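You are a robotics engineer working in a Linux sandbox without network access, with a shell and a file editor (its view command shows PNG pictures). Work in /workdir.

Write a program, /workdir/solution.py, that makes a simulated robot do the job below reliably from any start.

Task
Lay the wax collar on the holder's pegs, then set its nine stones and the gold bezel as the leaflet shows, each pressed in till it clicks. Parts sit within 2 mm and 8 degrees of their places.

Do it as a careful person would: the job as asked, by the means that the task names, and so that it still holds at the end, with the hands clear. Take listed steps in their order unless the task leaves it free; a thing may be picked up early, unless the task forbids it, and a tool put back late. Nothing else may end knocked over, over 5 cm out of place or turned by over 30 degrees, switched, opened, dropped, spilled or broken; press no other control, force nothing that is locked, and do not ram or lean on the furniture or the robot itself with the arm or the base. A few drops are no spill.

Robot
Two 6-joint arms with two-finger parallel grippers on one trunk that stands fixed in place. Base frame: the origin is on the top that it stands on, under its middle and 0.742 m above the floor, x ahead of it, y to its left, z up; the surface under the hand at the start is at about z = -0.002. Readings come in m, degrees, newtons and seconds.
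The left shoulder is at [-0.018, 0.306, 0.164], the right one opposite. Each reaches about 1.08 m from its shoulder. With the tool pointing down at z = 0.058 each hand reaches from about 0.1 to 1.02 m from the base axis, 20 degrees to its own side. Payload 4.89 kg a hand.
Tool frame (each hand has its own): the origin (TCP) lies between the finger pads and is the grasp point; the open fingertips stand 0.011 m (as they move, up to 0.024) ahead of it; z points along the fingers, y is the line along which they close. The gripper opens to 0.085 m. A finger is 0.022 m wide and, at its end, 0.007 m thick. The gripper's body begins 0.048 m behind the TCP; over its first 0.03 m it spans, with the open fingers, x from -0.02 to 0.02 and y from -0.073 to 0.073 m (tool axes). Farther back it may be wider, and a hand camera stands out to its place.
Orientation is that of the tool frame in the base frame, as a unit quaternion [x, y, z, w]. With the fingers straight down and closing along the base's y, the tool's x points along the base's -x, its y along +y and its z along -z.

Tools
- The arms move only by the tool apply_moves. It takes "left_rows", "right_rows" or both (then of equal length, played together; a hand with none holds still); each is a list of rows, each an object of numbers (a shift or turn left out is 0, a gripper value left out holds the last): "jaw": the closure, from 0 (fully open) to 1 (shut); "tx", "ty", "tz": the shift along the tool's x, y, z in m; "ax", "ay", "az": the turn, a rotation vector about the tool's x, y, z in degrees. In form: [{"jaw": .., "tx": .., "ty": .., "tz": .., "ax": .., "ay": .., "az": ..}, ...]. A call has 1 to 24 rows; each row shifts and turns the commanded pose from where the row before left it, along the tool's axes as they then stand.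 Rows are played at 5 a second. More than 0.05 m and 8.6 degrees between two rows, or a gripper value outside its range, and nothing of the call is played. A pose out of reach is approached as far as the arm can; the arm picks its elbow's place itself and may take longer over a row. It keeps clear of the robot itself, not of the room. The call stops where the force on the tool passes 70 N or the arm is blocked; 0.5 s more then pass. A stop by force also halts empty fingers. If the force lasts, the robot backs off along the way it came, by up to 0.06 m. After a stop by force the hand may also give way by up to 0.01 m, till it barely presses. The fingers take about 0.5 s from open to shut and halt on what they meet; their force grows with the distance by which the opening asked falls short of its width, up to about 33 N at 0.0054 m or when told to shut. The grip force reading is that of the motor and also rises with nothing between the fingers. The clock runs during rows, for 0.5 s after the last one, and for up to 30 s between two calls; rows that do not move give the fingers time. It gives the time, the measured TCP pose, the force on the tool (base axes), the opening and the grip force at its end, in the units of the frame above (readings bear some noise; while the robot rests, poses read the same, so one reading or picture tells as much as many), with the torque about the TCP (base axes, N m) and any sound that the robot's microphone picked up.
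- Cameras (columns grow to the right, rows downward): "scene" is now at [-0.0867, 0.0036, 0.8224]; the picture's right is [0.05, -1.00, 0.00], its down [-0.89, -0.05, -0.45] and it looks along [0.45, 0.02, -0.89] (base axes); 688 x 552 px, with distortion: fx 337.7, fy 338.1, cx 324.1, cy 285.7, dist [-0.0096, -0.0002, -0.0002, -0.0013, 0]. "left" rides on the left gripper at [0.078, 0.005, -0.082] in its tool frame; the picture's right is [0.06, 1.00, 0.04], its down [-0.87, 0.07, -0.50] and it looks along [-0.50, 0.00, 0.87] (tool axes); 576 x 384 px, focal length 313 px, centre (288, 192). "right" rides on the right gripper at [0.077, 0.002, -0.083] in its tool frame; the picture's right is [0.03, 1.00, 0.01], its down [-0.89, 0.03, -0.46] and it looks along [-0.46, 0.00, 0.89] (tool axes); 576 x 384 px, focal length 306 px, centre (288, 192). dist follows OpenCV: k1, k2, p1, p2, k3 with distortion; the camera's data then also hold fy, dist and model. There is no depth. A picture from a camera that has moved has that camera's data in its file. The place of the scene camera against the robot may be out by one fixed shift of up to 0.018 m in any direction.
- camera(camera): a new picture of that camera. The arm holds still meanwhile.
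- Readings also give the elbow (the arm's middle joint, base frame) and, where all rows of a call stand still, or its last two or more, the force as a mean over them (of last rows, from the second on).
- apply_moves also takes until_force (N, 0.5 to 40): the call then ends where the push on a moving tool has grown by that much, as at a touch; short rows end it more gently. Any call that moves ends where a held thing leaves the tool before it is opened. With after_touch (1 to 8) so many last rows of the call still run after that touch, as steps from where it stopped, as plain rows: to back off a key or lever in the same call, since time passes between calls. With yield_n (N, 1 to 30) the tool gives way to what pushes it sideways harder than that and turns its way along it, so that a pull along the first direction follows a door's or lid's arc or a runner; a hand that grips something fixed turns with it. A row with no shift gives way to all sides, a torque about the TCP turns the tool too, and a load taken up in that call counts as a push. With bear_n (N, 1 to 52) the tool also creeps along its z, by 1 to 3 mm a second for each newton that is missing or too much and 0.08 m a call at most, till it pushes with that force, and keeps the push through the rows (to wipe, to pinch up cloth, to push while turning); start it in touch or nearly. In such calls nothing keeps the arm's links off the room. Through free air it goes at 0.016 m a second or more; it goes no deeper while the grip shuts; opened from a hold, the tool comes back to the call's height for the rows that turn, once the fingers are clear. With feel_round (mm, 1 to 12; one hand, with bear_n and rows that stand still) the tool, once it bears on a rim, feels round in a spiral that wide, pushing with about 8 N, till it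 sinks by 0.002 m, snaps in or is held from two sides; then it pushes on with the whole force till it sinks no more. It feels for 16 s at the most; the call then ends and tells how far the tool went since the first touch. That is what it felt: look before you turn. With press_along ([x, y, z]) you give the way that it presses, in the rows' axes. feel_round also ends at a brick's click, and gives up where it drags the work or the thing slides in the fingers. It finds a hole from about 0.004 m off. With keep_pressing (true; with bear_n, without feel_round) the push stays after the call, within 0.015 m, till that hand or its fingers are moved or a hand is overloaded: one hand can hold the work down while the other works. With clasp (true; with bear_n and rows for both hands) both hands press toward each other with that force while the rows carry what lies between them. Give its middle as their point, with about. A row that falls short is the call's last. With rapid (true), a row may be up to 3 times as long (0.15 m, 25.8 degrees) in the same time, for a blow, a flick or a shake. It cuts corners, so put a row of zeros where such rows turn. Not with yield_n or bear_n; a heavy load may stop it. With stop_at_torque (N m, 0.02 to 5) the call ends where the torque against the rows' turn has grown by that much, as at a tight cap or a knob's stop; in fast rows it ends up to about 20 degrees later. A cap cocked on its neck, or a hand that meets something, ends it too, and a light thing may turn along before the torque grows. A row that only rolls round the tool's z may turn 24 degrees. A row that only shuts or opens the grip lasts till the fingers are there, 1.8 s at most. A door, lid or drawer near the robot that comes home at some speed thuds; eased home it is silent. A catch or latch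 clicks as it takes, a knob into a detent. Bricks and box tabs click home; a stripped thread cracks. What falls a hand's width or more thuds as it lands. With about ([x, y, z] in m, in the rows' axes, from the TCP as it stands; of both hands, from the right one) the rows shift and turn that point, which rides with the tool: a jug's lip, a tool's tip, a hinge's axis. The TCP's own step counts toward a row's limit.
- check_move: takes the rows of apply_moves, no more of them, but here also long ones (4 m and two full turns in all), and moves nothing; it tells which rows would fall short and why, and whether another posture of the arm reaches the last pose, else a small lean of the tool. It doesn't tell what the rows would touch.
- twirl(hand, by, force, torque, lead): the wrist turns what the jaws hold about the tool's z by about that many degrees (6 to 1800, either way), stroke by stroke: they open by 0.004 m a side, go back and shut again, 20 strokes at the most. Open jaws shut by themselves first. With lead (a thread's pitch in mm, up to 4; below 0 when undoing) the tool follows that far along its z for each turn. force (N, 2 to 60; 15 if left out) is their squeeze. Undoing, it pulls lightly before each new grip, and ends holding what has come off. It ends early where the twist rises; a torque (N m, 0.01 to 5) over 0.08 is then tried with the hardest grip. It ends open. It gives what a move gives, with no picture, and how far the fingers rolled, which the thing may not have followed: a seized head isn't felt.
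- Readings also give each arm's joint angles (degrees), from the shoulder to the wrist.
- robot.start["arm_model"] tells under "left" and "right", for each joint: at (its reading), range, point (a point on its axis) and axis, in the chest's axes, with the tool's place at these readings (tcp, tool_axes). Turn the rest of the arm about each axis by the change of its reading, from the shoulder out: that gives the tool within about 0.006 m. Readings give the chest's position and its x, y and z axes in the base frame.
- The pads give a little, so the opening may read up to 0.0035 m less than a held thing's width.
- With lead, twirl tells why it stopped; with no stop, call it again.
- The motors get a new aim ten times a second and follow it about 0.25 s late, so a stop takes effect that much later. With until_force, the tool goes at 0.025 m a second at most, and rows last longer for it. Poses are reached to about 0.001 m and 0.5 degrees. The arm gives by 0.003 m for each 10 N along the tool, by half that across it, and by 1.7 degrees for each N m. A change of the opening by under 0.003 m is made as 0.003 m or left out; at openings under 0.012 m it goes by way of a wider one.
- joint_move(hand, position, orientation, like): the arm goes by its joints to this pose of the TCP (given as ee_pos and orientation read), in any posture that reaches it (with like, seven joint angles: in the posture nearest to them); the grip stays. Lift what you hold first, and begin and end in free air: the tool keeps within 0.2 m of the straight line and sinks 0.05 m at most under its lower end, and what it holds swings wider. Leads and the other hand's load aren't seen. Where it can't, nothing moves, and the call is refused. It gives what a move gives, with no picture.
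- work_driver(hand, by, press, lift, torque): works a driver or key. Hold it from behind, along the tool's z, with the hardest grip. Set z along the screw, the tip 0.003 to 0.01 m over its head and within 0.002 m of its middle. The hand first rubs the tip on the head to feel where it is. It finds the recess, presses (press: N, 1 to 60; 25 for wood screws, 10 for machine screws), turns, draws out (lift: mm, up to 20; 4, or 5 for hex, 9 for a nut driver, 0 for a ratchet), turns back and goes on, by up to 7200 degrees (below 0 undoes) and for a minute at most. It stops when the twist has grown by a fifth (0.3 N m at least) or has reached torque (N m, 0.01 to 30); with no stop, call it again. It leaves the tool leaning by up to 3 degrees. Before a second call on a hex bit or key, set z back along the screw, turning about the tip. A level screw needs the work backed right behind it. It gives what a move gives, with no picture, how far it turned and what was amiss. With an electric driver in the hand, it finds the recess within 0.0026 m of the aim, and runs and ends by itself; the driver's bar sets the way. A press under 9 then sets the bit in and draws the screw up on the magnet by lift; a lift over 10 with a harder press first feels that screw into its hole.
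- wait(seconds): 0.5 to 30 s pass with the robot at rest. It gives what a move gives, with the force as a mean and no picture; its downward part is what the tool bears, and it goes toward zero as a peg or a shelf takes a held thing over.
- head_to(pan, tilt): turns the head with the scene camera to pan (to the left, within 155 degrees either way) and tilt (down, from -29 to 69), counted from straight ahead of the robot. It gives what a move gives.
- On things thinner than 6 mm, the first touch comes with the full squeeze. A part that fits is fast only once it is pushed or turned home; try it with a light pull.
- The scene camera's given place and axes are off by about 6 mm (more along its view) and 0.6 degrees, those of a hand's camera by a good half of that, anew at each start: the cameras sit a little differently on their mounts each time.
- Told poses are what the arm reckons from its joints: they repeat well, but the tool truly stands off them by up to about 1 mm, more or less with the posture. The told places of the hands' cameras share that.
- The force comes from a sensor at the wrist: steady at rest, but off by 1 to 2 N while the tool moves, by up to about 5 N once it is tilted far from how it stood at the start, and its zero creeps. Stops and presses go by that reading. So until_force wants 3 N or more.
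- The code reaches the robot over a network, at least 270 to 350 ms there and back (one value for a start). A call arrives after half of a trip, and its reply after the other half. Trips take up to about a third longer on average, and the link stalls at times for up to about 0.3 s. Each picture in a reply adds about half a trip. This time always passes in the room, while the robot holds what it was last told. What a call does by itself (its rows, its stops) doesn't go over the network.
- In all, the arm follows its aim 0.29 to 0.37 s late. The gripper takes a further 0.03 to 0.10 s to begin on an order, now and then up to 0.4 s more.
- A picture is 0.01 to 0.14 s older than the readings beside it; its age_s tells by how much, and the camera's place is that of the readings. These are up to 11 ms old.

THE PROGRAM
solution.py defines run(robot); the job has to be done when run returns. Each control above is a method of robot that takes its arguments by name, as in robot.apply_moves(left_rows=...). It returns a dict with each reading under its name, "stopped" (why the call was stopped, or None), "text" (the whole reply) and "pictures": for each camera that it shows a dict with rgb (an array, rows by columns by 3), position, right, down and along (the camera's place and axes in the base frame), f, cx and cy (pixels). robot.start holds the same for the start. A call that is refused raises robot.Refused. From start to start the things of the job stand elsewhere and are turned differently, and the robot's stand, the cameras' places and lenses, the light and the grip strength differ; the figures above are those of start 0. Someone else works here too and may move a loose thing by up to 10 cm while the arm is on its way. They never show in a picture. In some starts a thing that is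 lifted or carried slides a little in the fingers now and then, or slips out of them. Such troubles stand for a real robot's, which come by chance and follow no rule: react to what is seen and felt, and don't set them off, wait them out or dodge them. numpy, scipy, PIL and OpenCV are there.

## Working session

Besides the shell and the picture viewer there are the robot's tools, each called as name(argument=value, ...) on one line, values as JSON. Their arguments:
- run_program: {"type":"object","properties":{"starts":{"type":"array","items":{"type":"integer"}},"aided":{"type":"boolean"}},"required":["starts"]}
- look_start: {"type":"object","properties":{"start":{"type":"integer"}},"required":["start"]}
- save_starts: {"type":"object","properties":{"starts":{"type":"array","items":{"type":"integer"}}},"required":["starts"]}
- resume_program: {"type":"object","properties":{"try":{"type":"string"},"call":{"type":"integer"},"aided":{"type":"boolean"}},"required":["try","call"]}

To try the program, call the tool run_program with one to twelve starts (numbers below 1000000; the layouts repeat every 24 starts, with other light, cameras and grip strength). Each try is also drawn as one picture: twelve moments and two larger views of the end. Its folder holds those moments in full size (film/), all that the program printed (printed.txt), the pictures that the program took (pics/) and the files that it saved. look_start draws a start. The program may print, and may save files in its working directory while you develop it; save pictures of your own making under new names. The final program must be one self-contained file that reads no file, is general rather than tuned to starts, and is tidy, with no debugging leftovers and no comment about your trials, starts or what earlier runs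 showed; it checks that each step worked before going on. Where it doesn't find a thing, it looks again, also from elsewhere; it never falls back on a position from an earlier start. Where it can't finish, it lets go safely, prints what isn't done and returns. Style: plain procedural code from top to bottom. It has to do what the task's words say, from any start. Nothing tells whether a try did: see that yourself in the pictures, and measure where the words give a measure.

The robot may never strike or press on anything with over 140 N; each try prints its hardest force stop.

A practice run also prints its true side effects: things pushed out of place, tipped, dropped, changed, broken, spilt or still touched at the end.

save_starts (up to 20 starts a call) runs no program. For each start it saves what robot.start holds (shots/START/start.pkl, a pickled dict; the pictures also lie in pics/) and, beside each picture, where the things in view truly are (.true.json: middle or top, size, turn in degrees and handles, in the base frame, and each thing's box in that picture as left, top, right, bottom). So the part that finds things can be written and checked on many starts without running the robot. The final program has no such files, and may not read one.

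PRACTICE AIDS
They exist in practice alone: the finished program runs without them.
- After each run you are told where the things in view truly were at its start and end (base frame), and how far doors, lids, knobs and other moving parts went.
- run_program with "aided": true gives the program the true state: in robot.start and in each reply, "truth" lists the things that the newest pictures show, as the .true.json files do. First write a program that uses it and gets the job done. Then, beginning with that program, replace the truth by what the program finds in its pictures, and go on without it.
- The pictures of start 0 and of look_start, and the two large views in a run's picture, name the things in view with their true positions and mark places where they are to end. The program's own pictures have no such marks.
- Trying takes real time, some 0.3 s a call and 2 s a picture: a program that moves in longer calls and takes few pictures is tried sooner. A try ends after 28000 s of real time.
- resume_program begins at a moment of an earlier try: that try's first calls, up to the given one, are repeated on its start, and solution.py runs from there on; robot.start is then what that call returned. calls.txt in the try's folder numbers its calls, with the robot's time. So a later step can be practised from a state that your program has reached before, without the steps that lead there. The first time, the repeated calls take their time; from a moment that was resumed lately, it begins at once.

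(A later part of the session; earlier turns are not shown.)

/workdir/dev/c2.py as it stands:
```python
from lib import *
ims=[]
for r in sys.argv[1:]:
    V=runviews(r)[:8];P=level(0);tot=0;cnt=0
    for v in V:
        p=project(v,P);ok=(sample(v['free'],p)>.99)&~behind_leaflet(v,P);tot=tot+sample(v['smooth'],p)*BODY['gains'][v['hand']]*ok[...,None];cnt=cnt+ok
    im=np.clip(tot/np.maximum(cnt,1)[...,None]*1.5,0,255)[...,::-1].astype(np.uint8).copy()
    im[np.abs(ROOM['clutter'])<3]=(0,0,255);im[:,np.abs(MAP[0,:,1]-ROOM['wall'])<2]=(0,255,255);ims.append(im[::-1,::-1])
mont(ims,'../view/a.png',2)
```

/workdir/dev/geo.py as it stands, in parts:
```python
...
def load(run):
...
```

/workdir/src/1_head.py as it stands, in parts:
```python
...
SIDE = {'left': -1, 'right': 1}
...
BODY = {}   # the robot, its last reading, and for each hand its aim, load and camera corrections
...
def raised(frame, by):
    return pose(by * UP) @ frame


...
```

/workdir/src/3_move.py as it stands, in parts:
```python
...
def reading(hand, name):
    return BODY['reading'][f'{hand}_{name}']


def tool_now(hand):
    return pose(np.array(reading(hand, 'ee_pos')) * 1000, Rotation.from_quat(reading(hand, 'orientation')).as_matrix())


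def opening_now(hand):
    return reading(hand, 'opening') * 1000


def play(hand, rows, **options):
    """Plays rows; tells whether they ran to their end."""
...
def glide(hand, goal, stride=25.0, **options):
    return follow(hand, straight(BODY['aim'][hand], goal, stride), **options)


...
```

run_program(starts=[0,4,5,6,8,10,12,13,14,22], aided=true)

```text
start 0: the program ran to its end; ended at 379 s after 181 calls; force stops 0; side effects: none; picture: runs/028_start0/film.png
truly, at the start (base frame, m): wax collar model middle [0.194, 0.22, 0.015], turned -87.0 degrees; large oval stone middle [0.338, -0.301, 0.01], turned 32.0 degrees; square stone middle [0.198, -0.231, 0.003], turned -154.0 degrees; square stone middle [0.449, -0.284, 0.003], turned -54.0 degrees; small oval stone middle [0.209, -0.11, 0.003], turned 107.0 degrees; small oval stone middle [0.128, -0.207, 0.003], turned -35.0 degrees; round stone middle [0.421, -0.243, 0.003], turned -153.0 degrees; small round stone middle [0.429, -0.12, 0.003], turned -3.0 degrees; beaded bezel middle [0.564, -0.302, 0.002], turned 96.0 degrees; leaflet middle [0.527, 0.138, 0.13], turned -97.0 degrees; shellac jar middle [0.619, -0.39, 0.049], turned -99.0 degrees; stone sorting board middle [0.318, -0.275, 0.001], turned -84.0 degrees
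truly, at the end (base frame, m): wax collar model middle [0.303, 0.012, 0.029], turned -89.0 degrees; large oval stone middle [0.271, 0.012, 0.036], turned 91.0 degrees; square stone middle [0.198, -0.231, 0.003], turned -154.0 degrees; square stone middle [0.449, -0.284, 0.003], turned -54.0 degrees; small oval stone middle [0.209, -0.11, 0.003], turned 107.0 degrees; small oval stone middle [0.128, -0.207, 0.003], turned -35.0 degrees; round stone middle [0.178, -0.296, 0.003], turned 28.0 degrees; small round stone middle [0.152, -0.044, 0.003], turned 163.0 degrees; small round stone middle [0.429, -0.12, 0.003], turned -3.0 degrees; beaded bezel middle [0.162, 0.025, 0.002], turned -100.0 degrees
large oval stone real from 111
gold bezel 141 true tilt 0 seen 0 z -1.2
gold bezel real from 159
Stopped: there is no room to put the gold bezel down
Not done: gold bezel, square stone, square stone, small oval stone, small oval stone, round stone, round stone, small round stone, small round stone
calls 182 pictures 36 snaps 1 clock 379.3 cpu 29

start 4: the program ran to its end; ended at 931 s after 452 calls; force stops 0; side effects: none; picture: runs/028_start4/film.png
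truly, at the start (base frame, m): wax collar model middle [0.315, 0.317, 0.009], turned -46.0 degrees; large oval stone middle [0.455, -0.353, -0.002], turned 141.0 degrees; square stone middle [0.257, -0.181, 0.004], turned -22.0 degrees; small oval stone middle [0.092, -0.002, -0.003], turned -28.0 degrees; small oval stone middle [0.424, -0.172, -0.003], turned -33.0 degrees; round stone middle [0.147, -0.132, -0.003], turned 60.0 degrees; round stone middle [0.41, -0.27, -0.003], turned 89.0 degrees; small round stone middle [0.409, -0.219, -0.003], turned -106.0 degrees; small round stone middle [0.434, 0.044, -0.003], turned 3.0 degrees; beaded bezel middle [0.26, -0.35, -0.004], turned 69.0 degrees; leaflet middle [0.599, 0.029, 0.126], turned -97.0 degrees; shellac jar middle [0.611, -0.353, 0.045], turned -95.0 degrees; talc jar middle [0.523, -0.695, 0.045], turned -154.0 degrees
truly, at the end (base frame, m): wax collar model middle [0.311, 0.073, 0.025], turned -96.0 degrees; large oval stone middle [0.362, 0.128, 0.016], turned 133.0 degrees; square stone middle [0.257, -0.181, 0.004], turned -22.0 degrees; square stone middle [0.14, -0.345, -0.003], turned 103.0 degrees; small oval stone middle [0.092, -0.002, -0.003], turned -28.0 degrees; beaded bezel middle [0.26, -0.35, -0.004], turned 69.0 degrees
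Not done: large oval stone, gold bezel, square stone, square stone, small oval stone, small oval stone, round stone, round stone, small round stone, small round stone
calls 453 pictures 124 snaps 0 clock 931.1 cpu 69

start 5: the program ran to its end; ended at 482 s after 252 calls; force stops 0; side effects: none; picture: runs/028_start5/film.png
truly, at the start (base frame, m): 
truly, at the end (base frame, m): wax collar model middle [0.305, 0.056, 0.031], turned -94.0 degrees; large oval stone middle [0.273, 0.058, 0.037], turned 86.0 degrees; square stone middle [0.277, 0.027, 0.036], turned -4.0 degrees; square stone middle [0.229, -0.011, 0.005], turned -132.0 degrees; small oval stone middle [0.123, -0.188, 0.005], turned 119.0 degrees; small oval stone middle [0.378, 0.04, 0.005], turned 143.0 degrees; round stone middle [0.405, -0.222, 0.005], turned -39.0 degrees; round stone middle [0.435, -0.275, 0.005], turned 80.0 degrees; small round stone middle [0.416, 0.041, 0.005], turned -140.0 degrees; small round stone middle [0.394, 0.08, 0.005], turned 119.0 degrees; beaded bezel middle [0.273, 0.058, 0.035], turned -93.0 degrees
Not done: square stone, small oval stone, small oval stone, round stone, round stone, small round stone, small round stone
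calls 253 pictures 58 snaps 3 clock 481.5 cpu 34

start 6: the program ran to its end; ended at 879 s after 439 calls; force stops 0; side effects: none; picture: runs/028_start6/film.png
truly, at the start (base frame, m): wax collar model middle [0.296, 0.353, 0.016], turned -140.0 degrees; large oval stone middle [0.176, -0.126, 0.012], turned -148.0 degrees; square stone middle [0.419, -0.353, 0.005], turned 7.0 degrees; square stone middle [0.078, -0.202, 0.005], turned -171.0 degrees; small oval stone middle [0.096, -0.259, 0.005], turned -1.0 degrees; small oval stone middle [0.359, -0.047, 0.005], turned -58.0 degrees; round stone middle [0.218, -0.245, 0.011], turned -83.0 degrees; round stone middle [0.421, -0.184, 0.005], turned -23.0 degrees; small round stone middle [0.275, -0.092, 0.011], turned 101.0 degrees; small round stone middle [0.35, -0.257, 0.005], turned 19.0 degrees; beaded bezel middle [0.12, -0.048, 0.004], turned -40.0 degrees; leaflet middle [0.521, 0.128, 0.138], turned -99.0 degrees; shellac jar middle [0.526, -0.362, 0.051], turned -76.0 degrees; talc jar middle [0.521, -0.667, 0.051], turned -90.0 degrees; stone sorting board middle [0.243, -0.171, 0.003], turned -92.0 degrees
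truly, at the end (base frame, m): wax collar model middle [0.239, 0.084, 0.032], turned -94.0 degrees; large oval stone middle [0.207, 0.086, 0.038], turned -94.0 degrees; square stone middle [0.21, 0.055, 0.038], turned 86.0 degrees; square stone middle [0.215, 0.117, 0.038], turned -94.0 degrees; small oval stone middle [0.229, 0.139, 0.038], turned 83.0 degrees; small oval stone middle [0.221, 0.031, 0.038], turned -94.0 degrees; round stone middle [0.237, 0.012, 0.038], turned -34.0 degrees; round stone middle [0.248, 0.156, 0.038], turned -37.0 degrees; small round stone middle [0.257, -0.002, 0.038], turned 60.0 degrees; small round stone middle [0.27, 0.166, 0.038], turned 65.0 degrees; beaded bezel middle [0.207, 0.086, 0.036], turned -95.0 degrees
The collar is laid and all parts are in.
calls 440 pictures 75 snaps 10 clock 878.7 cpu 42

start 8: the program ran to its end; ended at 779 s after 402 calls; force stops 1, the hardest at 74 N; side effects: none; picture: runs/028_start8/film.png
truly, at the start (base frame, m): wax collar model middle [0.227, 0.285, 0.011], turned -106.0 degrees; large oval stone middle [0.156, 0.033, 0.001], turned -178.0 degrees; square stone middle [0.389, 0.089, 0.0], turned 44.0 degrees; square stone middle [0.359, -0.401, 0.0], turned -132.0 degrees; small oval stone middle [0.315, -0.12, 0.0], turned -171.0 degrees; small oval stone middle [0.439, -0.357, 0.0], turned -81.0 degrees; round stone middle [0.257, -0.284, 0.006], turned -137.0 degrees; round stone middle [0.413, 0.013, 0.0], turned 163.0 degrees; small round stone middle [0.429, 0.087, 0.0], turned -40.0 degrees; small round stone middle [0.158, -0.362, 0.006], turned 88.0 degrees; beaded bezel middle [0.097, -0.105, -0.002], turned -124.0 degrees; shellac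 jar middle [0.545, -0.459, 0.048], turned -81.0 degrees; leaflet middle [0.561, 0.003, 0.119], turned -97.0 degrees; stone sorting board middle [0.218, -0.269, -0.002], turned -86.0 degrees
truly, at the end (base frame, m): wax collar model middle [0.261, 0.037, 0.027], turned -96.0 degrees; large oval stone middle [0.228, 0.04, 0.033], turned 84.0 degrees; square stone middle [0.231, 0.008, 0.033], turned -6.0 degrees; square stone middle [0.237, 0.07, 0.033], turned 174.0 degrees; small oval stone middle [0.252, 0.093, 0.033], turned -94.0 degrees; small oval stone middle [0.241, -0.017, 0.033], turned -95.0 degrees; round stone middle [0.257, -0.036, 0.033], turned -178.0 degrees; round stone middle [0.272, 0.109, 0.033], turned -168.0 degrees; small round stone middle [0.294, 0.118, 0.033], turned -144.0 degrees; small round stone middle [0.277, -0.05, 0.033], turned 43.0 degrees; beaded bezel middle [0.228, 0.04, 0.031], turned -96.0 degrees
The collar is laid and all parts are in.
calls 403 pictures 74 snaps 10 clock 778.6 cpu 41

start 10: the program ran to its end; ended at 775 s after 389 calls; force stops 0; side effects: none; picture: runs/028_start10/film.png
truly, at the start (base frame, m): wax collar model middle [0.238, 0.4, 0.016], turned -102.0 degrees; large oval stone middle [0.138, 0.124, 0.005], turned -38.0 degrees; square stone middle [0.074, 0.101, 0.005], turned 157.0 degrees; square stone middle [0.162, 0.178, 0.005], turned -164.0 degrees; small oval stone middle [0.176, 0.255, 0.005], turned -37.0 degrees; small oval stone middle [0.346, -0.121, 0.005], turned -140.0 degrees; round stone middle [0.336, -0.299, 0.005], turned -20.0 degrees; round stone middle [0.396, 0.08, 0.005], turned -58.0 degrees; small round stone middle [0.115,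 0.009, 0.005], turned -76.0 degrees; small round stone middle [0.379, 0.128, 0.005], turned 1.0 degrees; beaded bezel middle [0.112, -0.114, 0.003], turned 42.0 degrees; leaflet middle [0.558, 0.105, 0.14], turned -92.0 degrees; stone paper carton middle [0.622, 0.642, 0.036], turned -55.0 degrees; model rest middle [0.235, 0.406, 0.006], turned -115.0 degrees; stone sorting board middle [0.271, -0.197, 0.002], turned -135.0 degrees; shellac jar middle [0.568, -0.359, 0.049], turned -152.0 degrees
truly, at the end (base frame, m): wax collar model middle [0.27, 0.137, 0.032], turned -95.0 degrees; large oval stone middle [0.236, 0.14, 0.039], turned -95.0 degrees; square stone middle [0.244, 0.172, 0.039], turned -95.0 degrees; square stone middle [0.239, 0.107, 0.039], turned 175.0 degrees; small oval stone middle [0.25, 0.082, 0.039], turned -95.0 degrees; small oval stone middle [0.26, 0.195, 0.039], turned -94.0 degrees; round stone middle [0.28, 0.212, 0.039], turned 72.0 degrees; round stone middle [0.267, 0.062, 0.039], turned -8.0 degrees; small round stone middle [0.302, 0.222, 0.039], turned -14.0 degrees; small round stone middle [0.287, 0.048, 0.039], turned -41.0 degrees; beaded bezel middle [0.236, 0.14, 0.037], turned 85.0 degrees
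The collar is laid and all parts are in.
calls 390 pictures 69 snaps 10 clock 775.0 cpu 40

start 12: the program ran to its end; ended at 861 s after 436 calls; force stops 0; side effects: none; picture: runs/028_start12/film.png
truly, at the start (base frame, m): wax collar model middle [0.334, 0.238, 0.01], turned 85.0 degrees; large oval stone middle [0.332, -0.317, 0.005], turned -93.0 degrees; square stone middle [0.201, -0.061, -0.002], turned 119.0 degrees; small oval stone middle [0.381, -0.044, -0.002], turned -18.0 degrees; small oval stone middle [0.499, -0.229, -0.002], turned 52.0 degrees; round stone middle [0.313, -0.415, -0.002], turned 104.0 degrees; round stone middle [0.15, -0.336, -0.002], turned 14.0 degrees; small round stone middle [0.357, -0.335, 0.004], turned -164.0 degrees; small round stone middle [0.39, -0.1, -0.002], turned 170.0 degrees; beaded bezel middle [0.334, -0.159, -0.004], turned 152.0 degrees; leaflet middle [0.545, 0.039, 0.132], turned -84.0 degrees; shellac jar middle [0.64, -0.521, 0.043], turned -91.0 degrees; stone sorting board middle [0.291, -0.296, -0.004], turned -85.0 degrees; model rest middle [0.326, 0.236, 0.0], turned -91.0 degrees
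truly, at the end (base frame, m): wax collar model middle [0.299, -0.006, 0.025], turned -91.0 degrees; large oval stone middle [0.267, -0.006, 0.031], turned -92.0 degrees; square stone middle [0.273, 0.025, 0.03], turned 179.0 degrees; square stone middle [0.271, -0.037, 0.03], turned 89.0 degrees; small oval stone middle [0.286, 0.048, 0.03], turned -92.0 degrees; small oval stone middle [0.284, -0.061, 0.03], turned 89.0 degrees; round stone middle [0.304, 0.066, 0.03], turned 152.0 degrees; round stone middle [0.301, -0.079, 0.03], turned 97.0 degrees; small round stone middle [0.321, -0.091, 0.03], turned 130.0 degrees; small round stone middle [0.325, 0.077, 0.03], turned -170.0 degrees; beaded bezel middle [0.267, -0.006, 0.029], turned 89.0 degrees
The collar is laid and all parts are in.
calls 437 pictures 77 snaps 10 clock 860.9 cpu 42

start 13: the program ran to its end; ended at 741 s after 376 calls; force stops 0; side effects: none; picture: runs/028_start13/film.png
truly, at the start (base frame, m): wax collar model middle [0.214, 0.294, 0.01], turned -84.0 degrees; large oval stone middle [0.136, 0.017, -0.001], turned -108.0 degrees; square stone middle [0.352, -0.134, -0.002], turned 158.0 degrees; square stone middle [0.185, 0.023, -0.002], turned 116.0 degrees; small oval stone middle [0.114, -0.108, -0.002], turned 81.0 degrees; small oval stone middle [0.204, -0.045, -0.002], turned -146.0 degrees; round stone middle [0.229, -0.139, -0.002], turned -129.0 degrees; round stone middle [0.393, -0.127, -0.002], turned 11.0 degrees; small round stone middle [0.217, -0.107, -0.002], turned -148.0 degrees; small round stone middle [0.431, -0.238, -0.002], turned 139.0 degrees; beaded bezel middle [0.588, -0.233, -0.003], turned -123.0 degrees; shellac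 jar middle [0.652, -0.377, 0.041], turned -133.0 degrees; leaflet middle [0.559, 0.042, 0.118], turned -77.0 degrees; talc jar middle [0.663, -0.778, 0.041], turned -80.0 degrees
truly, at the end (base frame, m): wax collar model middle [0.303, 0.013, 0.025], turned -89.0 degrees; large oval stone middle [0.27, 0.013, 0.032], turned -89.0 degrees; square stone middle [0.275, 0.045, 0.031], turned -179.0 degrees; square stone middle [0.276, -0.019, 0.031], turned 91.0 degrees; small oval stone middle [0.29, -0.043, 0.031], turned 90.0 degrees; small oval stone middle [0.288, 0.069, 0.031], turned -88.0 degrees; round stone middle [0.308, -0.061, 0.031], turned -87.0 degrees; round stone middle [0.306, 0.087, 0.031], turned 78.0 degrees; small round stone middle [0.327, 0.1, 0.031], turned -126.0 degrees; beaded bezel middle [0.27, 0.013, 0.03], turned -89.0 degrees
The collar is laid and all parts are in.
calls 377 pictures 66 snaps 10 clock 740.9 cpu 39

start 14: the program ran to its end; ended at 844 s after 409 calls; force stops 0; side effects: none; picture: runs/028_start14/film.png
truly, at the start (base frame, m): wax collar model middle [0.269, 0.409, 0.013], turned -109.0 degrees; large oval stone middle [0.443, -0.258, 0.002], turned -174.0 degrees; square stone middle [0.152, 0.173, 0.001], turned -51.0 degrees; square stone middle [0.218, -0.093, 0.007], turned 80.0 degrees; small oval stone middle [0.424, -0.143, 0.001], turned 123.0 degrees; small oval stone middle [0.38, -0.109, 0.001], turned -154.0 degrees; round stone middle [0.085, -0.059, 0.001], turned -102.0 degrees; round stone middle [0.155, 0.094, 0.001], turned 79.0 degrees; small round stone middle [0.254, -0.305, 0.001], turned 69.0 degrees; small round stone middle [0.288, -0.118, 0.007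], turned -123.0 degrees; beaded bezel middle [0.543, -0.077, 0.0], turned 171.0 degrees; leaflet middle [0.519, 0.215, 0.134], turned -100.0 degrees; shellac jar middle [0.565, -0.344, 0.047], turned -113.0 degrees; model rest middle [0.265, 0.411, 0.003], turned -90.0 degrees; stone paper carton middle [0.599, 0.583, 0.033], turned -109.0 degrees; stone sorting board middle [0.275, -0.158, -0.001], turned -93.0 degrees
truly, at the end (base frame, m): wax collar model middle [0.254, 0.106, 0.028], turned -89.0 degrees; large oval stone middle [0.222, 0.106, 0.035], turned -89.0 degrees; square stone middle [0.227, 0.075, 0.034], turned 1.0 degrees; square stone middle [0.227, 0.137, 0.034], turned 91.0 degrees; small oval stone middle [0.241, 0.051, 0.034], turned 93.0 degrees; small oval stone middle [0.239, 0.161, 0.034], turned -89.0 degrees; round stone middle [0.257, 0.179, 0.034], turned -170.0 degrees; round stone middle [0.259, 0.033, 0.034], turned 133.0 degrees; small round stone middle [0.278, 0.191, 0.034], turned 91.0 degrees; small round stone middle [0.28, 0.022, 0.034], turned 171.0 degrees; beaded bezel middle [0.222, 0.106, 0.033], turned -89.0 degrees
The collar is laid and all parts are in.
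calls 410 pictures 74 snaps 10 clock 843.7 cpu 42

start 22: the program ran to its end; ended at 1013 s after 492 calls; force stops 0; side effects: none; picture: runs/028_start22/film.png
truly, at the start (base frame, m): wax collar model middle [0.282, 0.279, 0.012], turned -86.0 degrees; large oval stone middle [0.22, -0.322, 0.0], turned 42.0 degrees; square stone middle [0.405, -0.293, 0.005], turned -27.0 degrees; square stone middle [0.251, -0.176, 0.0], turned -99.0 degrees; small oval stone middle [0.32, 0.124, 0.0], turned -158.0 degrees; small oval stone middle [0.397, -0.447, 0.0], turned -12.0 degrees; round stone middle [0.254, -0.245, 0.0], turned -68.0 degrees; round stone middle [0.439, -0.161, 0.0], turned 139.0 degrees; small round stone middle [0.43, -0.003, 0.0], turned -128.0 degrees; small round stone middle [0.448, -0.35, 0.005], turned 179.0 degrees; beaded bezel middle [0.244, -0.381, -0.002], turned 22.0 degrees; leaflet middle [0.558, 0.103, 0.138], turned -84.0 degrees; shellac jar middle [0.751, -0.421, 0.046], turned -135.0 degrees; stone sorting board middle [0.407, -0.316, -0.003], turned -87.0 degrees
truly, at the end (base frame, m): wax collar model middle [0.332, -0.048, 0.026], turned -83.0 degrees; large oval stone middle [0.3, -0.051, 0.032], turned 97.0 degrees; square stone middle [0.405, -0.293, 0.005], turned -27.0 degrees; square stone middle [0.251, -0.176, 0.0], turned -99.0 degrees; small oval stone middle [0.32, 0.124, 0.0], turned -158.0 degrees; small oval stone middle [0.397, -0.447, 0.0], turned -12.0 degrees; round stone middle [0.254, -0.245, 0.0], turned -68.0 degrees; round stone middle [0.439, -0.161, 0.0], turned 139.0 degrees; small round stone middle [0.43, -0.003, 0.0], turned -128.0 degrees; small round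 stone middle [0.448, -0.35, 0.005], turned 179.0 degrees; beaded bezel middle [0.3, -0.052, 0.032], turned 97.0 degrees
Not done: gold bezel, square stone, square stone, small oval stone, small oval stone, round stone, round stone, small round stone, small round stone
calls 493 pictures 127 snaps 1 clock 1013.0 cpu 71
```

```bash
cd /workdir/dev && python dig.py '028*'; python dig.py -a 028_start4 028_start5 028_start22
```

```text
== /workdir/runs/028_start0
134 gold bezel 0.00 [R f.91 take<3.7 -0.0 20.7>t34 .89 h-1.5 PUTDOWN h9.1 [R f.93 take<3.7 0.0 19.8>t34 .92 h-1.3 PUTDOWN h-24.8
== /workdir/runs/028_start4
113 large oval 0.00 [R f.87 take<-0.2 -0.0 27.8> .82 h-4.1 seat-FAIL X !LOST129 [- [- f.53/T87 f.47/T78 f.44/T84 [- f.48/T80 f.43/T84 f.41/T82 [- f.48/T82 f.43/T81 f.40/T82 [- f.35 [- f.51/T79 f.43/T82 f.38/T79 SWEEP [- f.58/T85 f.49/T85 f.43/T82 [- [- f.47/T89 f.43/T81 f.39/T82 [- f.48/T89 f.42/T75 f.39/T76 [- f.42/T81 f.44/T80 f.43/T83 [- f.36 SWEEP [- f.56/T82 f.51/T81 f.45/T77 [- f.52/T80 f.46/T81 f.42/T87 [- [- [- f.55/T86 f.30 [- SWEEP [- [- [- f.47/T88 f.46/T85 f.42/T82 [- [- [-
== /workdir/runs/028_start5
190 square -20.20 [R f.95 take-FAIL [R f.97 take-FAIL [R f.93 take-FAIL [R f.91 take-FAIL [R f.91 take-FAIL [R f.93 take-FAIL [R f.92 take-FAIL [R f.92 take-FAIL [R f.92 take-FAIL [R f.93 take-FAIL
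== /workdir/runs/028_start6
137 gold bezel 0.00 [R f.84 take<0.2 -0.0 27.5> .88 h-5.4 seat .64 h1.8 p24 p34 top h0.9 p34 p52 *SNAP
219 small oval 37.45 [L f.92 take<0.3 0.0 28.7> .80 h-4.4 PUTDOWN h0.2 [L f.92 take<-0.0 0.0 28.6> .70 h-5.0 seat .77 h1.8 p24 *SNAP
265 small oval -37.4 [L f.97 take<0.1 -0.0 28.9> .78 h-3.8 PUTDOWN h-0.1 [L f.92 take<-0.1 0.0 28.0> .96 h-4.6 seat .80 h1.7 p24 *SNAP
337 round -53.70 [L f.93 take<1.7 0.0 27.9>t12 .83 h-1.6 PUTDOWN h0.0 [L f.90 take<-0.2 -0.0 29.0> .94 h-4.6 seat .82 h1.4 p24 *SNAP
411 small round -68. [L f.91 take<-0.1 -0.0 28.3> .92 h-4.0 seat .92 h3.0 FEEL *SNAP
== /workdir/runs/028_start8
154 square 20.20 [R f.97 take<-0.5 0.0 28.2> .95 h-4.3 seat .81 h2.5 FEEL *SNAP
203 small oval 37.45 [R f.96 take<-0.3 0.0 28.6> .96 h-4.2 seat .83 h3.4 FEEL *SNAP
253 round 53.70 [L f.97 take<0.4 -0.0 28.8> .94 h-5.3 seat .86 h3.1 FEEL *SNAP
279 round -53.70 [L f.93 take-FAIL .32 [- [L f.88 take<-0.4 0.0 28.3> .86 h-1.7 seat .67 h-0.9 p24 p34 top h-0.3 *SNAP p34 !STOP327
329 small round 68.8 [L f.98 take<7.0 0.0 27.5>t25 .91 h-2.1 PUTDOWN h0.5 [L f.96 take<-0.2 0.0 28.6> .97 h-4.6 seat .96 h3.2 FEEL *SNAP
== /workdir/runs/028_start10
183 square 20.20 [R f.87 take<-0.0 -0.0 28.2> .91 h-3.9 seat SLID1.0 .76 h2.0 p24 p34 *SNAP
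209 square -20.20 [L f.95 take<0.1 0.0 28.1> .88 h-4.2 seat .77 h4.3 FEEL *SNAP
287 round 53.70 [R f.90 take<-0.1 0.0 28.6> .74 h-3.9 seat SLID1.0 .64 h3.7 FEEL *SNAP
== /workdir/runs/028_start12
137 gold bezel 0.00 [R f.90 take<0.3 -0.0 27.5> .90 h-5.5 seat .67 h1.9 p24 p34 top h1.1 p34 p52 *SNAP
194 square -20.20 [R f.96 take-FAIL .13 [- [R f.97 take<0.3 -0.0 28.5> .85 h-4.5 seat .82 h1.9 p24 *SNAP
235 small oval 37.45 [R f.98 take<0.9 -0.0 28.9>t12 .90 h-1.6 PUTDOWN h-0.8 [R f.91 take<0.4 -0.0 28.5> .90 h-3.6 seat .84 h1.8 p24 *SNAP
310 round 53.70 [L f.75 take<0.9 -0.0 27.9>t11 .51 h-1.9 PUTDOWN h1.0 [L f.95 take<0.4 -0.0 28.6> .83 h-4.0 seat .59 h1.9 p24 *SNAP
360 round -53.70 [L f.86 take<0.2 0.0 28.4> .65 h-3.8 seat .90 h3.2 FEEL *SNAP
410 small round -68. [L f.92 take<-0.0 -0.0 28.7> .92 h-4.5 seat .91 h3.1 FEEL *SNAP
== /workdir/runs/028_start13
134 gold bezel 0.00 [R X !STOP135 X !STOP137 X !STOP139 f.95 take<0.4 0.0 27.6> .95 h-5.2 seat .75 h1.3 p24 p34 top h0.6 p34 p52 *SNAP
274 round 53.70 [R f.92 take<-0.1 -0.0 28.4> .89 h-3.7 seat .77 h3.3 FEEL *SNAP
323 small round 68.8 [R f.90 take<-0.1 0.0 28.1> .95 h-4.3 seat .91 h2.5 FEEL *SNAP
== /workdir/runs/028_start14
129 gold bezel 0.00 [R f.86 take<0.1 0.0 27.4> .88 h-4.2 seat-FAIL X !LOST150 [- [R f.89 take<3.9 0.0 20.1>t35 .95 h-1.5 PUTDOWN X h13.5 [R f.90 take<0.2 0.0 27.6> .89 h-5.8 seat .67 h1.6 p24 *SNAP
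282 small oval -37.4 [R f.98 take<0.1 -0.0 28.5> .88 h-4.1 seat .94 h2.9 FEEL *SNAP
332 round -53.70 [R f.93 take<-0.2 -0.0 28.3> .81 h-3.6 seat SLID1.1 .91 h3.4 FEEL *SNAP
== /workdir/runs/028_start22
138 gold bezel 0.00 [L f.77 take<0.2 0.0 27.7> .75 h-4.8 seat .85 h2.0 p24 p34 top-FAIL h1.1 p34 p52 [- f.43 f.34 [- f.46/T44 f.46/T81 f.30 [- f.53/T87 f.41/T82 f.40/T76 [- f.49/T79 f.49/T79 f.40/T79 [- f.59/T84 f.47/T76 f.38/T83 [- SWEEP [- f.31 [- f.53/T82 f.50/T82 f.46/T81 [- f.50/T78 f.44/T78 f.40/T80 [- f.41/T86 f.36/T87 [- [- SWEEP [- f.41/T74 f.42/T73 f.43/T76 [- f.25 [- [- f.44/T83 f.40/T81 [- f.47/T80 f.44/T79 f.41/T78 [- SWEEP [- f.41/T86 f.33/T57 [- XX [- [- [- [- f.50/T88 f.36
== /workdir/runs/028_start4
33 measure_ l .94 s1.05 370.3 66.3 21.5 y-96.3
52 measure_ r .95 s1.05 370.0 66.1 20.9 y-96.2
75 lay_coll < locr .90 .90 taker .88 h-1.8 light carryr .97 h0.6 locr .90 .90
113 large oval 0.00 [R f.87 take<-0.2 -0.0 27.8> .82 h-4.1 seat-FAIL X !LOST129 [- [- f.53/T87 f.47/T78 f.44/T84 [- f.48/T80 f.43/T84 f.41/T82 [- f.48/T82 f.43/T81 f.40/T82 [- f.35 [- f.51/T79 f.43/T82 f.38/T79 SWEEP [- f.58/T85 f.49/T85 f.43/T82 [- [- f.47/T89 f.43/T81 f.39/T82 [- f.48/T89 f.42/T75 f.39/T76 [- f.42/T81 f.44/T80 f.43/T83 [- f.36 SWEEP [- f.56/T82 f.51/T81 f.45/T77 [- f.52/T80 f.46/T81 f.42/T87 [- [- [- f.55/T86 f.30 [- SWEEP [- [- [- f.47/T88 f.46/T85 f.42/T82 [- [- [-
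== /workdir/runs/028_start5
33 measure_ l .92 s1.00 361.5 51.1 26.9 y-93.8
52 measure_ r .92 s1.00 361.2 51.5 27.2 y-93.8
75 lay_coll < locr .88 .88 taker .90 h-1.6 light carryr .89 h0.6 locr .86 .86
115 large oval 0.00 [R f.90 take<-0.2 -0.0 27.7> .93 h-4.1 seat .96 h2.0 p24 *SNAP
140 gold bezel 0.00 [R f.80 take<-0.7 0.0 27.5> .82 h-4.9 seat .82 h1.5 p24 p34 *SNAP
166 square 20.20 [R f.96 take<-0.4 0.0 28.5> .76 h-4.5 seat .70 h1.2 p24 *SNAP
190 square -20.20 [R f.95 take-FAIL [R f.97 take-FAIL [R f.93 take-FAIL [R f.91 take-FAIL [R f.91 take-FAIL [R f.93 take-FAIL [R f.92 take-FAIL [R f.92 take-FAIL [R f.92 take-FAIL [R f.93 take-FAIL
== /workdir/runs/028_start22
33 measure_ l .92 s1.02 389.7 -41.0 22.3 y-83.3
52 measure_ r .89 s1.02 389.9 -40.5 22.6 y-83.3
75 lay_coll < locr .88 .88 taker .88 h-0.5 light carryr .96 h-0.2 locr .89 .89
112 large oval 0.00 [L f.95 take<0.2 0.0 28.3> .75 h-4.5 seat .91 h2.1 p24 *SNAP
138 gold bezel 0.00 [L f.77 take<0.2 0.0 27.7> .75 h-4.8 seat .85 h2.0 p24 p34 top-FAIL h1.1 p34 p52 [- f.43 f.34 [- f.46/T44 f.46/T81 f.30 [- f.53/T87 f.41/T82 f.40/T76 [- f.49/T79 f.49/T79 f.40/T79 [- f.59/T84 f.47/T76 f.38/T83 [- SWEEP [- f.31 [- f.53/T82 f.50/T82 f.46/T81 [- f.50/T78 f.44/T78 f.40/T80 [- f.41/T86 f.36/T87 [- [- SWEEP [- f.41/T74 f.42/T73 f.43/T76 [- f.25 [- [- f.44/T83 f.40/T81 [- f.47/T80 f.44/T79 f.41/T78 [- SWEEP [- f.41/T86 f.33/T57 [- XX [- [- [- [- f.50/T88 f.36
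```

```bash
cd /workdir/dev && t(){ awk -v a=$2 -v b=$3 '$1>=a && $1<=b' ../runs/$1/trace.txt | cut -c1-${4:-250}; echo; }; t 028_start8 303 329; t 028_start13 134 142; t 028_start22 158 171; python - <<'EOF'
import pickle
L=pickle.load(open('/workdir/runs/028_start13/log.pkl','rb'));print(L[135][2]['stopped'],len(L[135][1]['right_rows']));print(L[134][2]['text'][:400])
EOF
```

```text
 304   fit_part((view view) round stone [458.24, 51.29, 2.4]) -> {pose:<457.4 50.5 -7.5 y-0.0 t0.0> scale:1.04 match:0.88}
 304  take_part(left round stone <457.4 50.5 -7.5 y-0.0 t0.0> view) -> <-0.4 0.0 28.3 y-0.2 t0.2>
 304   open_to(left 20.04) -> None | <459.5 46.5 97.7 y-0.0 t25.1> F[0.3, 0.0, 0.2] op20.1 g0.0  
 305   travel(left <457.4 50.5 42.9 y-0.0 t0.0>) -> True | <456.8 50.5 42.9 y0.2 t0.2> F[-0.5, 0.1, 0.2] op20.1 g0.1  
 307    glide(left <457.4 50.5 42.9 y-0.0 t0.0>) -> True | <456.8 50.5 42.9 y0.2 t0.2> F[-0.5, 0.1, 0.2] op20.1 g0.1  
 309   fit_outline((view) outline <457.4 50.5 -7.5 y-0.0 t0.0>) -> {pose:<457.6 50.6 -7.6 y-0.0 t0.0> scale:1.04 match:0.86}
 309   glide(left <457.6 50.6 29.8 y-0.0 t0.0> 8.00) -> True | <457.7 51.3 29.3 y0.2 t0.2> F[-0.2, 0.1, -0.1] op20.1 g0.0  
 310   lower_until_touch(left <457.6 50.6 20.8 y-0.0 t0.0> 8) -> -1.69
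 310    glide(left <457.6 50.6 12.8 y-0.0 t0.0> 1.50 until_force=3) -> False | <457.8 51.3 19.1 y0.2 t0.1> F[-0.6, 0.3, 0.3] op20.1 g0.2  d): the force on the tool changed by as much as 
 311   glide(left <457.6 50.6 20.8 y-0.0 t0.0> 5.00) -> True | <457.3 50.2 20.7 y-0.2 t0.2> F[-0.7, 0.3, 0.1] op20.1 g0.1  
 312   open_to(left 0) -> None | <457.2 50.2 20.7 y-0.2 t0.2> F[-0.6, 0.4, 0.2] op13.3 g52.6  
 313   glide(left <457.5 50.5 45.8 y-0.1 t0.0> 8.00) -> True | <457.3 50.7 45.6 y-0.2 t0.2> F[-0.4, 0.4, -0.2] op13.3 g53.3  
 314  put_in_seat(left round stone <272.1 108.5 27.6 y-95.7 t0.0> -53.70 <-0.4 0.0 28.3 y-0.2 t0.2>) -> True
 314   travel(left <271.7 108.3 73.9 y30.6 t0.2>) -> True | <271.9 109.0 73.9 y30.5 t0.2> F[-0.9, -0.2, 0.2] op13.3 g52.6  
 316   grip_as_seen(left round stone <-0.4 0.0 28.3 y-0.2 t0.2>) -> <-0.4 0.0 28.3 y-0.2 t0.2>
 317    fit_outline((view) outline <272.3 109.3 45.6 y30.7 t0.2>) -> {pose:<272.6 108.8 45.6 y30.7 t0.2> scale:1.04 match:0.67}
 317   glide(left <271.7 108.3 62.9 y30.6 t0.2> 8.00) -> True | <271.7 108.0 63.3 y30.5 t0.2> F[-0.4, 0.4, 0.1] op13.3 g52.6  
 318   lower_until_touch(left <271.7 108.3 55.9 y30.6 t0.2> 3) -> -0.86
 318    glide(left <271.7 108.3 52.9 y30.6 t0.2> 1.50 until_force=3) -> False | <271.5 108.0 55.0 y30.5 t0.2> F[-0.4, 0.8, 0.1] op13.3 g52.8  ): the force on the tool changed by as much as w
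 319   push(left 24) -> False | <271.4 107.9 54.2 y30.5 t0.2> F[0.6, 2.2, 6.4] op13.3 g51.9  
 320   push(left 34) -> False | <271.5 107.9 54.2 y30.5 t0.2> F[-2.5, 1.8, 9.6] op13.3 g52.3  
 321  open_to(left 18.30) -> None | <271.5 107.8 54.3 y30.5 t0.1> F[-0.6, 0.2, 0.1] op18.4 g0.1  
 322  glide(left <271.1 108.1 81.7 y30.5 t0.2> 8.00) -> True | <271.1 108.0 81.0 y30.5 t0.2> F[-0.9, -0.2, -0.6] op18.4 g0.0  
 323  press_home(left round stone <272.1 108.5 27.6 y-95.7 t0.0> -53.70) -> True
 323   open_to(left 0) -> None | <271.0 108.2 82.0 y30.5 t0.2> F[-0.7, 0.1, -0.5] op0.0 g42.2  
 324   travel(left <272.1 108.5 71.3 y30.6 t0.0>) -> True | <271.7 107.6 71.5 y30.5 t0.1> F[-1.0, 0.0, 0.1] op0.0 g42.5  
 326   lower_until_touch(left <272.1 108.5 62.3 y30.6 t0.0> 3) -> -0.34
 326    glide(left <272.1 108.5 59.3 y30.6 t0.0> 1.50 until_force=3) -> False | <272.5 108.2 62.0 y30.5 t0.1> F[-0.8, -0.3, 0.1] op0.0 g42.5 snap d): the force on the tool changed by as much as 
 327   push(left 34) -> True | <272.2 108.2 62.0 y30.5 t0.1> F[-1.0, 0.5, 0.1] op0.0 g43.1  ): the force on the tool passed its limit at 74 
 328   glide(left <272.1 108.5 87.3 y30.6 t0.0> 8.00) -> True | <271.8 108.5 86.9 y30.5 t0.2> F[-0.6, 0.4, -0.4] op0.0 g42.5  
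 329 set_part(small round stone 68.80) -> True
 329  check_sighting(small round stone [156.0, -364.0, 2.4]) -> (left <157.2 -362.1 1.5 y-0.0 t0.0> view)
 329   look_at(left [156.0, -364.0, 2.4] 170 30.49 15) -> view
 329    travel(left <212.8 -335.5 79.8 y30.5 t15.0>) -> True | <213.0 -335.2 80.9 y30.8 t14.9> F[-1.2, 0.2, -0.4] op0.0 g42.6  

 134 set_part(gold bezel 0.00) -> True
 134  check_sighting(gold bezel [584.0, -232.0, 0.44]) -> (right <586.9 -231.8 -7.5 y57.0 t0.0> view)
 134   look_at(right [584.0, -232.0, 0.44] 170 1.26 15) -> view
 134    open_to(right 0) -> None | <268.7 12.3 82.7 y1.3 t0.3> F[0.0, 0.4, -1.0] op0.0 g42.6  
 135    travel(right <659.3 -238.1 73.5 y1.3 t15.0>) -> False | <618.4 -240.6 174.2 y0.9 t15.5> F[-0.6, 1.7, -0.8] op0.0 g42.6  nd): the arm was blocked (hand on something outs
 137    travel(right <662.2 -239.4 109.1 y1.3 t15.0>) -> False | <632.0 -239.4 155.4 y1.0 t15.2> F[-1.4, 1.0, -0.7] op0.0 g42.4  d): the arm was blocked (hand on something outsi
 139    travel(right <654.9 -265.7 109.1 y-18.7 t15.0>) -> False | <635.5 -240.2 151.7 y-2.0 t14.5> F[-1.7, 0.8, -1.1] op0.0 g42.4  d): the arm was blocked (hand on something outsi
 141    travel(right <637.9 -238.6 90.5 y1.3 t0.0>) -> True | <638.0 -238.1 91.1 y1.3 t0.3> F[0.4, 1.0, -0.3] op0.0 g43.1  

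 158    fit_outline((view) outline <300.9 -51.6 43.5 y96.5 t0.1>) -> {pose:<300.7 -52.0 43.5 y96.5 t0.1> scale:1.02 match:0.85}
 158   glide(left <300.4 -51.7 60.9 y6.5 t0.2> 8.00) -> True | <300.3 -51.2 60.8 y6.3 t0.2> F[-1.2, 0.4, 0.3] op28.8 g61.4  
 159   lower_until_touch(left <300.4 -51.7 53.9 y6.5 t0.2> 3) -> 1.98
 159    glide(left <300.4 -51.7 50.9 y6.5 t0.2> 1.50 until_force=3) -> False | <300.4 -51.4 55.9 y6.3 t0.2> F[0.0, 0.5, 1.0] op28.8 g61.4  ): the force on the tool changed by as much as w
 160   push(left 24) -> False | <300.5 -51.7 55.8 y6.3 t0.2> F[-1.0, 2.3, 8.2] op28.8 g61.2  
 161   push(left 34) -> False | <300.5 -51.8 55.8 y6.3 t0.2> F[-1.4, 2.3, 8.5] op28.8 g61.2  
 162  open_to(left 33.80) -> None | <300.5 -51.8 55.9 y6.3 t0.2> F[0.0, 0.5, 0.3] op33.6 g0.1  
 163  glide(left <300.2 -51.4 83.3 y6.3 t0.2> 8.00) -> True | <300.3 -51.4 83.0 y6.3 t0.2> F[0.1, 0.1, -0.2] op33.6 g0.1  
 164  press_home(left gold bezel <300.3 -51.8 26.2 y-83.3 t0.0> 0.00) -> False
 164   open_to(left 28.02) -> None | <300.3 -51.4 83.0 y6.3 t0.2> F[0.0, 0.0, -0.3] op27.6 g0.1  
 165   travel(left <300.3 -51.8 66.7 y-83.3 t0.0>) -> True | <300.4 -51.8 66.6 y-83.4 t0.2> F[-0.4, -0.3, 0.7] op27.6 g0.0  
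 167   lower_until_touch(left <300.3 -51.8 57.7 y-83.3 t0.0> 3) -> 1.15
 167    glide(left <300.3 -51.8 54.7 y-83.3 t0.0> 1.50 until_force=3) -> False | <300.2 -51.5 58.9 y-83.2 t0.1> F[-0.5, -0.6, 0.7] op27.6 g0.1  ): the force on the tool changed by as much as w
 168   push(left 34) -> False | <300.2 -51.6 58.8 y-83.2 t0.2> F[-1.1, 0.6, 5.9] op27.6 g0.0  
 169   push(left 52) -> False | <299.6 -51.5 58.8 y-83.2 t0.2> F[0.8, -0.8, 5.7] op27.6 g0.0  
 170   glide(left <300.3 -51.8 82.7 y-83.3 t0.0> 8.00) -> True | <299.3 -51.2 82.6 y-83.2 t0.1> F[0.0, -0.1, -0.8] op27.6 g0.1  
 171  check_sighting(gold bezel [300.25, -51.8, 30.92]) -> None
 171   look_at(left [300.25, -51.8, 30.92] 170 -83.19 15) -> view
 171    open_to(left 0) -> None | <299.3 -51.2 82.5 y-83.2 t0.1> F[-0.2, -0.2, -0.9] op0.0 g49.5  

None 23
clock: 272.5
left_ee_pos: [0.0988, 0.1295, 0.6994]
left_orientation: [-0.002, 1.0, 0.0, 0.0]
left_ft_force: [0.2, 0.3, -0.5]
left_mean force: [0.14, 0.11, -0.38]
left_wrist_torque: [-0.03, 0.04, 0.02]
left_opening: 0.0
left_gripper_force: 42.7
left_joint angles: [55.2, -1.4, 0.0, 27.3, 25.9, 90.0, 55.4]
left_elbow: [0.0478, 0.424, 0.589]
right_ee_pos: [0.2687, 0.0123, 0.0827]
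right_orientation: [-
```

```bash
cd /workdir/dev && python - <<'EOF'
import pickle
L=pickle.load(open('/workdir/runs/028_start13/log.pkl','rb'))
for i in (136,138,140): print(L[i][2]['stopped'],len(L[i][1]['right_rows']),L[i][2]['right_elbow'],L[i][2]['right_joint angles'],L[i][2]['heard'] if 'heard' in L[i][2] else '')
L=pickle.load(open('/workdir/runs/028_start8/log.pkl','rb'))
for i in (326,327): print(L[i][2]['clock'],L[i][2]['stopped'],[round(r.get('tz',0)*1e3,1) for r in L[i][1]['left_rows']])
L=pickle.load(open('/workdir/runs/027_start11/log.pkl','rb'))
for i in (161,162): print(L[i][2]['clock'],L[i][2]['stopped'],[round(r.get('tz',0)*1e3,1) for r in L[i][1]['right_rows']])
EOF
python c2.py 028_start13; ls ../runs/028_start13/film; python - <<'EOF'
import cv2,numpy as np
a=cv2.imread('/workdir/view/a.png');b=cv2.imread('/workdir/shots/13/pics/000_scene.png');import glob
c=cv2.imread(sorted(glob.glob('/workdir/runs/028_start13/film/*'))[4])
print(a.shape,b.shape,c.shape)
f=lambda i:cv2.resize(i,(int(i.shape[1]*600/i.shape[0]),600))
cv2.imwrite('/workdir/view/b.png',np.hstack([f(b),f(c)]))
EOF
```

```text
stopped in row 22 (right hand): the arm was blocked (hand on something outside); the commanded pose is now the measured one 22 [0.2242, -0.401, 0.556] [4.2, 22.9, 0.0, 85.2, 92.6, 89.1, 3.1] 
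stopped in row 4 (right hand): the arm was blocked (hand on something outside); the commanded pose is now the measured one 6 [0.2408, -0.4, 0.548] [4.2, 25.3, 0.0, 84.5, 94.7, 89.0, 3.0] 
stopped in row 4 (right hand): the arm was blocked (hand on something outside); the commanded pose is now the measured one 8 [0.241, -0.4008, 0.548] [3.9, 25.4, 0.0, 85.0, 96.0, 88.5, 5.6] 
619.8 stopped in row 10 (left hand): the force on the tool changed by as much as was asked; the commanded pose now lies on the row's line, as far along as the tool got [1.3, 1.3, 1.3, 1.3, 1.3, 1.3, 1.3, 1.3, 1.3, 0.0, 0.0]
621.9 stopped in row 7 (left hand): the force on the tool passed its limit at 74 N (the readings are from after the stop); the commanded pose is now the measured one [1.7, 1.7, 1.7, 1.7, 1.7, 1.7, 1.7, 0.0, 0.0, 0.0, 0.0, -2.4, -2.4, -2.4, -2.4, 0.0, 0.0]
347.0 None [1.7, 1.7, 1.7, 1.7, 1.7, 1.7, 1.7, 0.0, 0.0, 0.0, 0.0, -2.4, -2.4, -2.4, -2.4, 0.0, 0.0]
350.3 stopped in row 12 (right hand): the force on the tool passed its limit at 70 N (the readings are from after the stop); the commanded pose is now the measured one [1.8, 1.8, 1.8, 1.8, 1.8, 1.8, 1.8, 1.8, 1.8, 0.0, 0.0, 0.0, 0.0, -2.7, -2.7, -2.7, -2.7, -2.7, -2.7, 0.0, 0.0]
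00_0s.png
01_32s.png
02_64s.png
03_104s.png
04_131s.png
05_174s.png
06_222s.png
07_281s.png
08_354s.png
09_490s.png
10_609s.png
11_741s.png
(450, 1440, 3) (552, 688, 3) (400, 640, 3)
```

View /workdir/view/b.png

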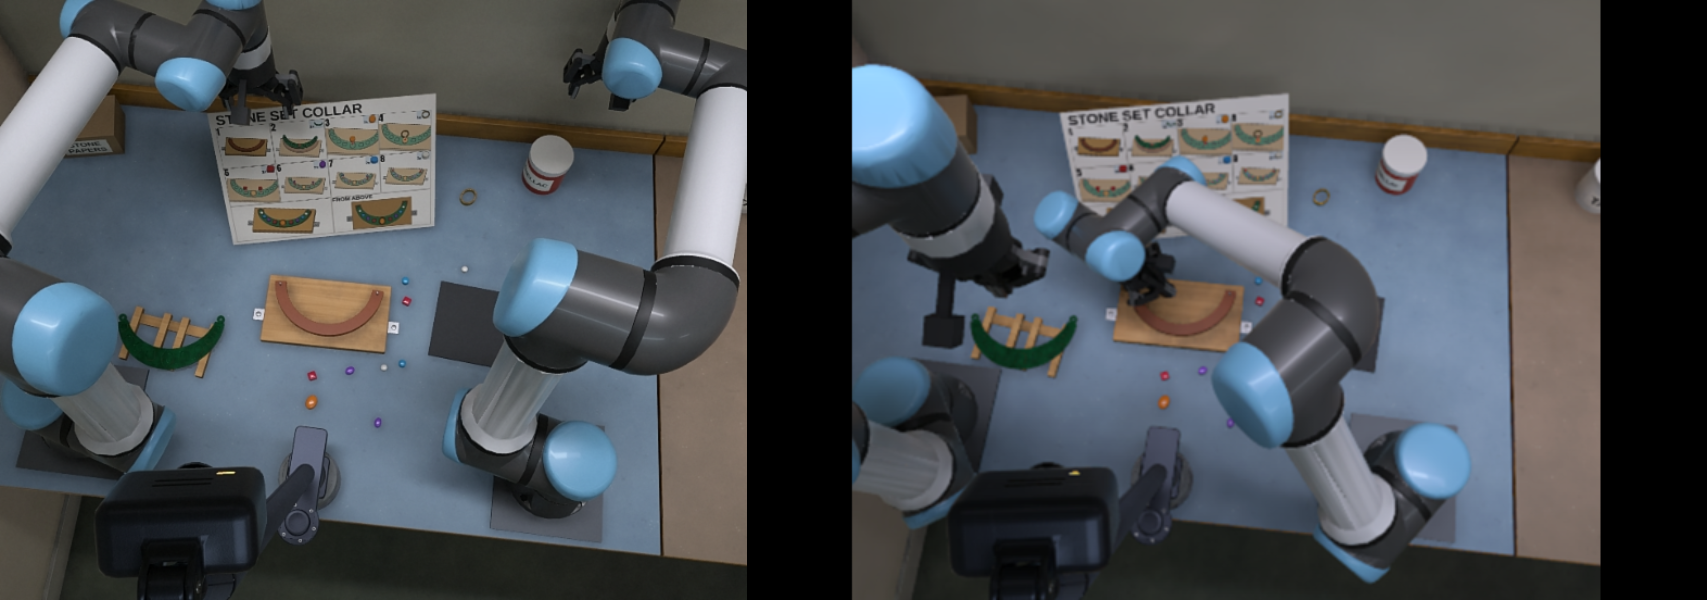

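```bash
cd /workdir/dev && cat build.py; cat > x5.py <<'EOF'
def run(robot):
    BODY.update(robot=robot, reading=robot.start, working='left', load=[], sounds=[], gains={}, camera={}, mount={hand: np.eye(4) for hand in SIDE})
    BODY['aim'] = {hand: tool_now(hand) for hand in SIDE}
    h = 'left'; t0 = tool_now(h)
    def show(tag): print(tag, (tool_now(h) - t0)[:3, 3].round(1).tolist(), reading(h, 'ft_force'), reading(h, 'mean force'), reading(h, 'wrist_torque'), '%.1f' % opening_now(h), BODY['reading'].get('heard') or '', (BODY['reading']['stopped'] or '')[:80])
    for k in range(7):
        ok = play(h, [dict(tz=0.0015)] * 2 + [{}] * 4); show(3 * k + 3)
        if not ok: break
    BODY['aim'][h] = raised(t0, -3 * k - 3) if ok else tool_now(h)
    glide(h, raised(t0, 1), 3.0); show('up')
    for f in (30, 52):
        play(h, [{}] * 8, bear_n=f); show('bear %d' % f)
    play(h, [{}] * 3); show('rest')
EOF
python build.py x5.py
```

```text
import glob,sys
src=''.join(open(f).read() for f in sorted(glob.glob('/workdir/src/[0-9]_*.py'))).rstrip()+'\n'
args=sys.argv[1:]
if 'final' not in args:
    for a in args: src+=open(a).read()
    src+='\nTRACED=%r\n'%(tuple(open('/workdir/dev/traced.txt').read().split()),)+open('/workdir/dev/wrap.py').read()
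compile(src,'solution.py','exec');open('/workdir/solution.py','w').write(src);print(len(src.split('\n')),'lines')
1470 lines
```

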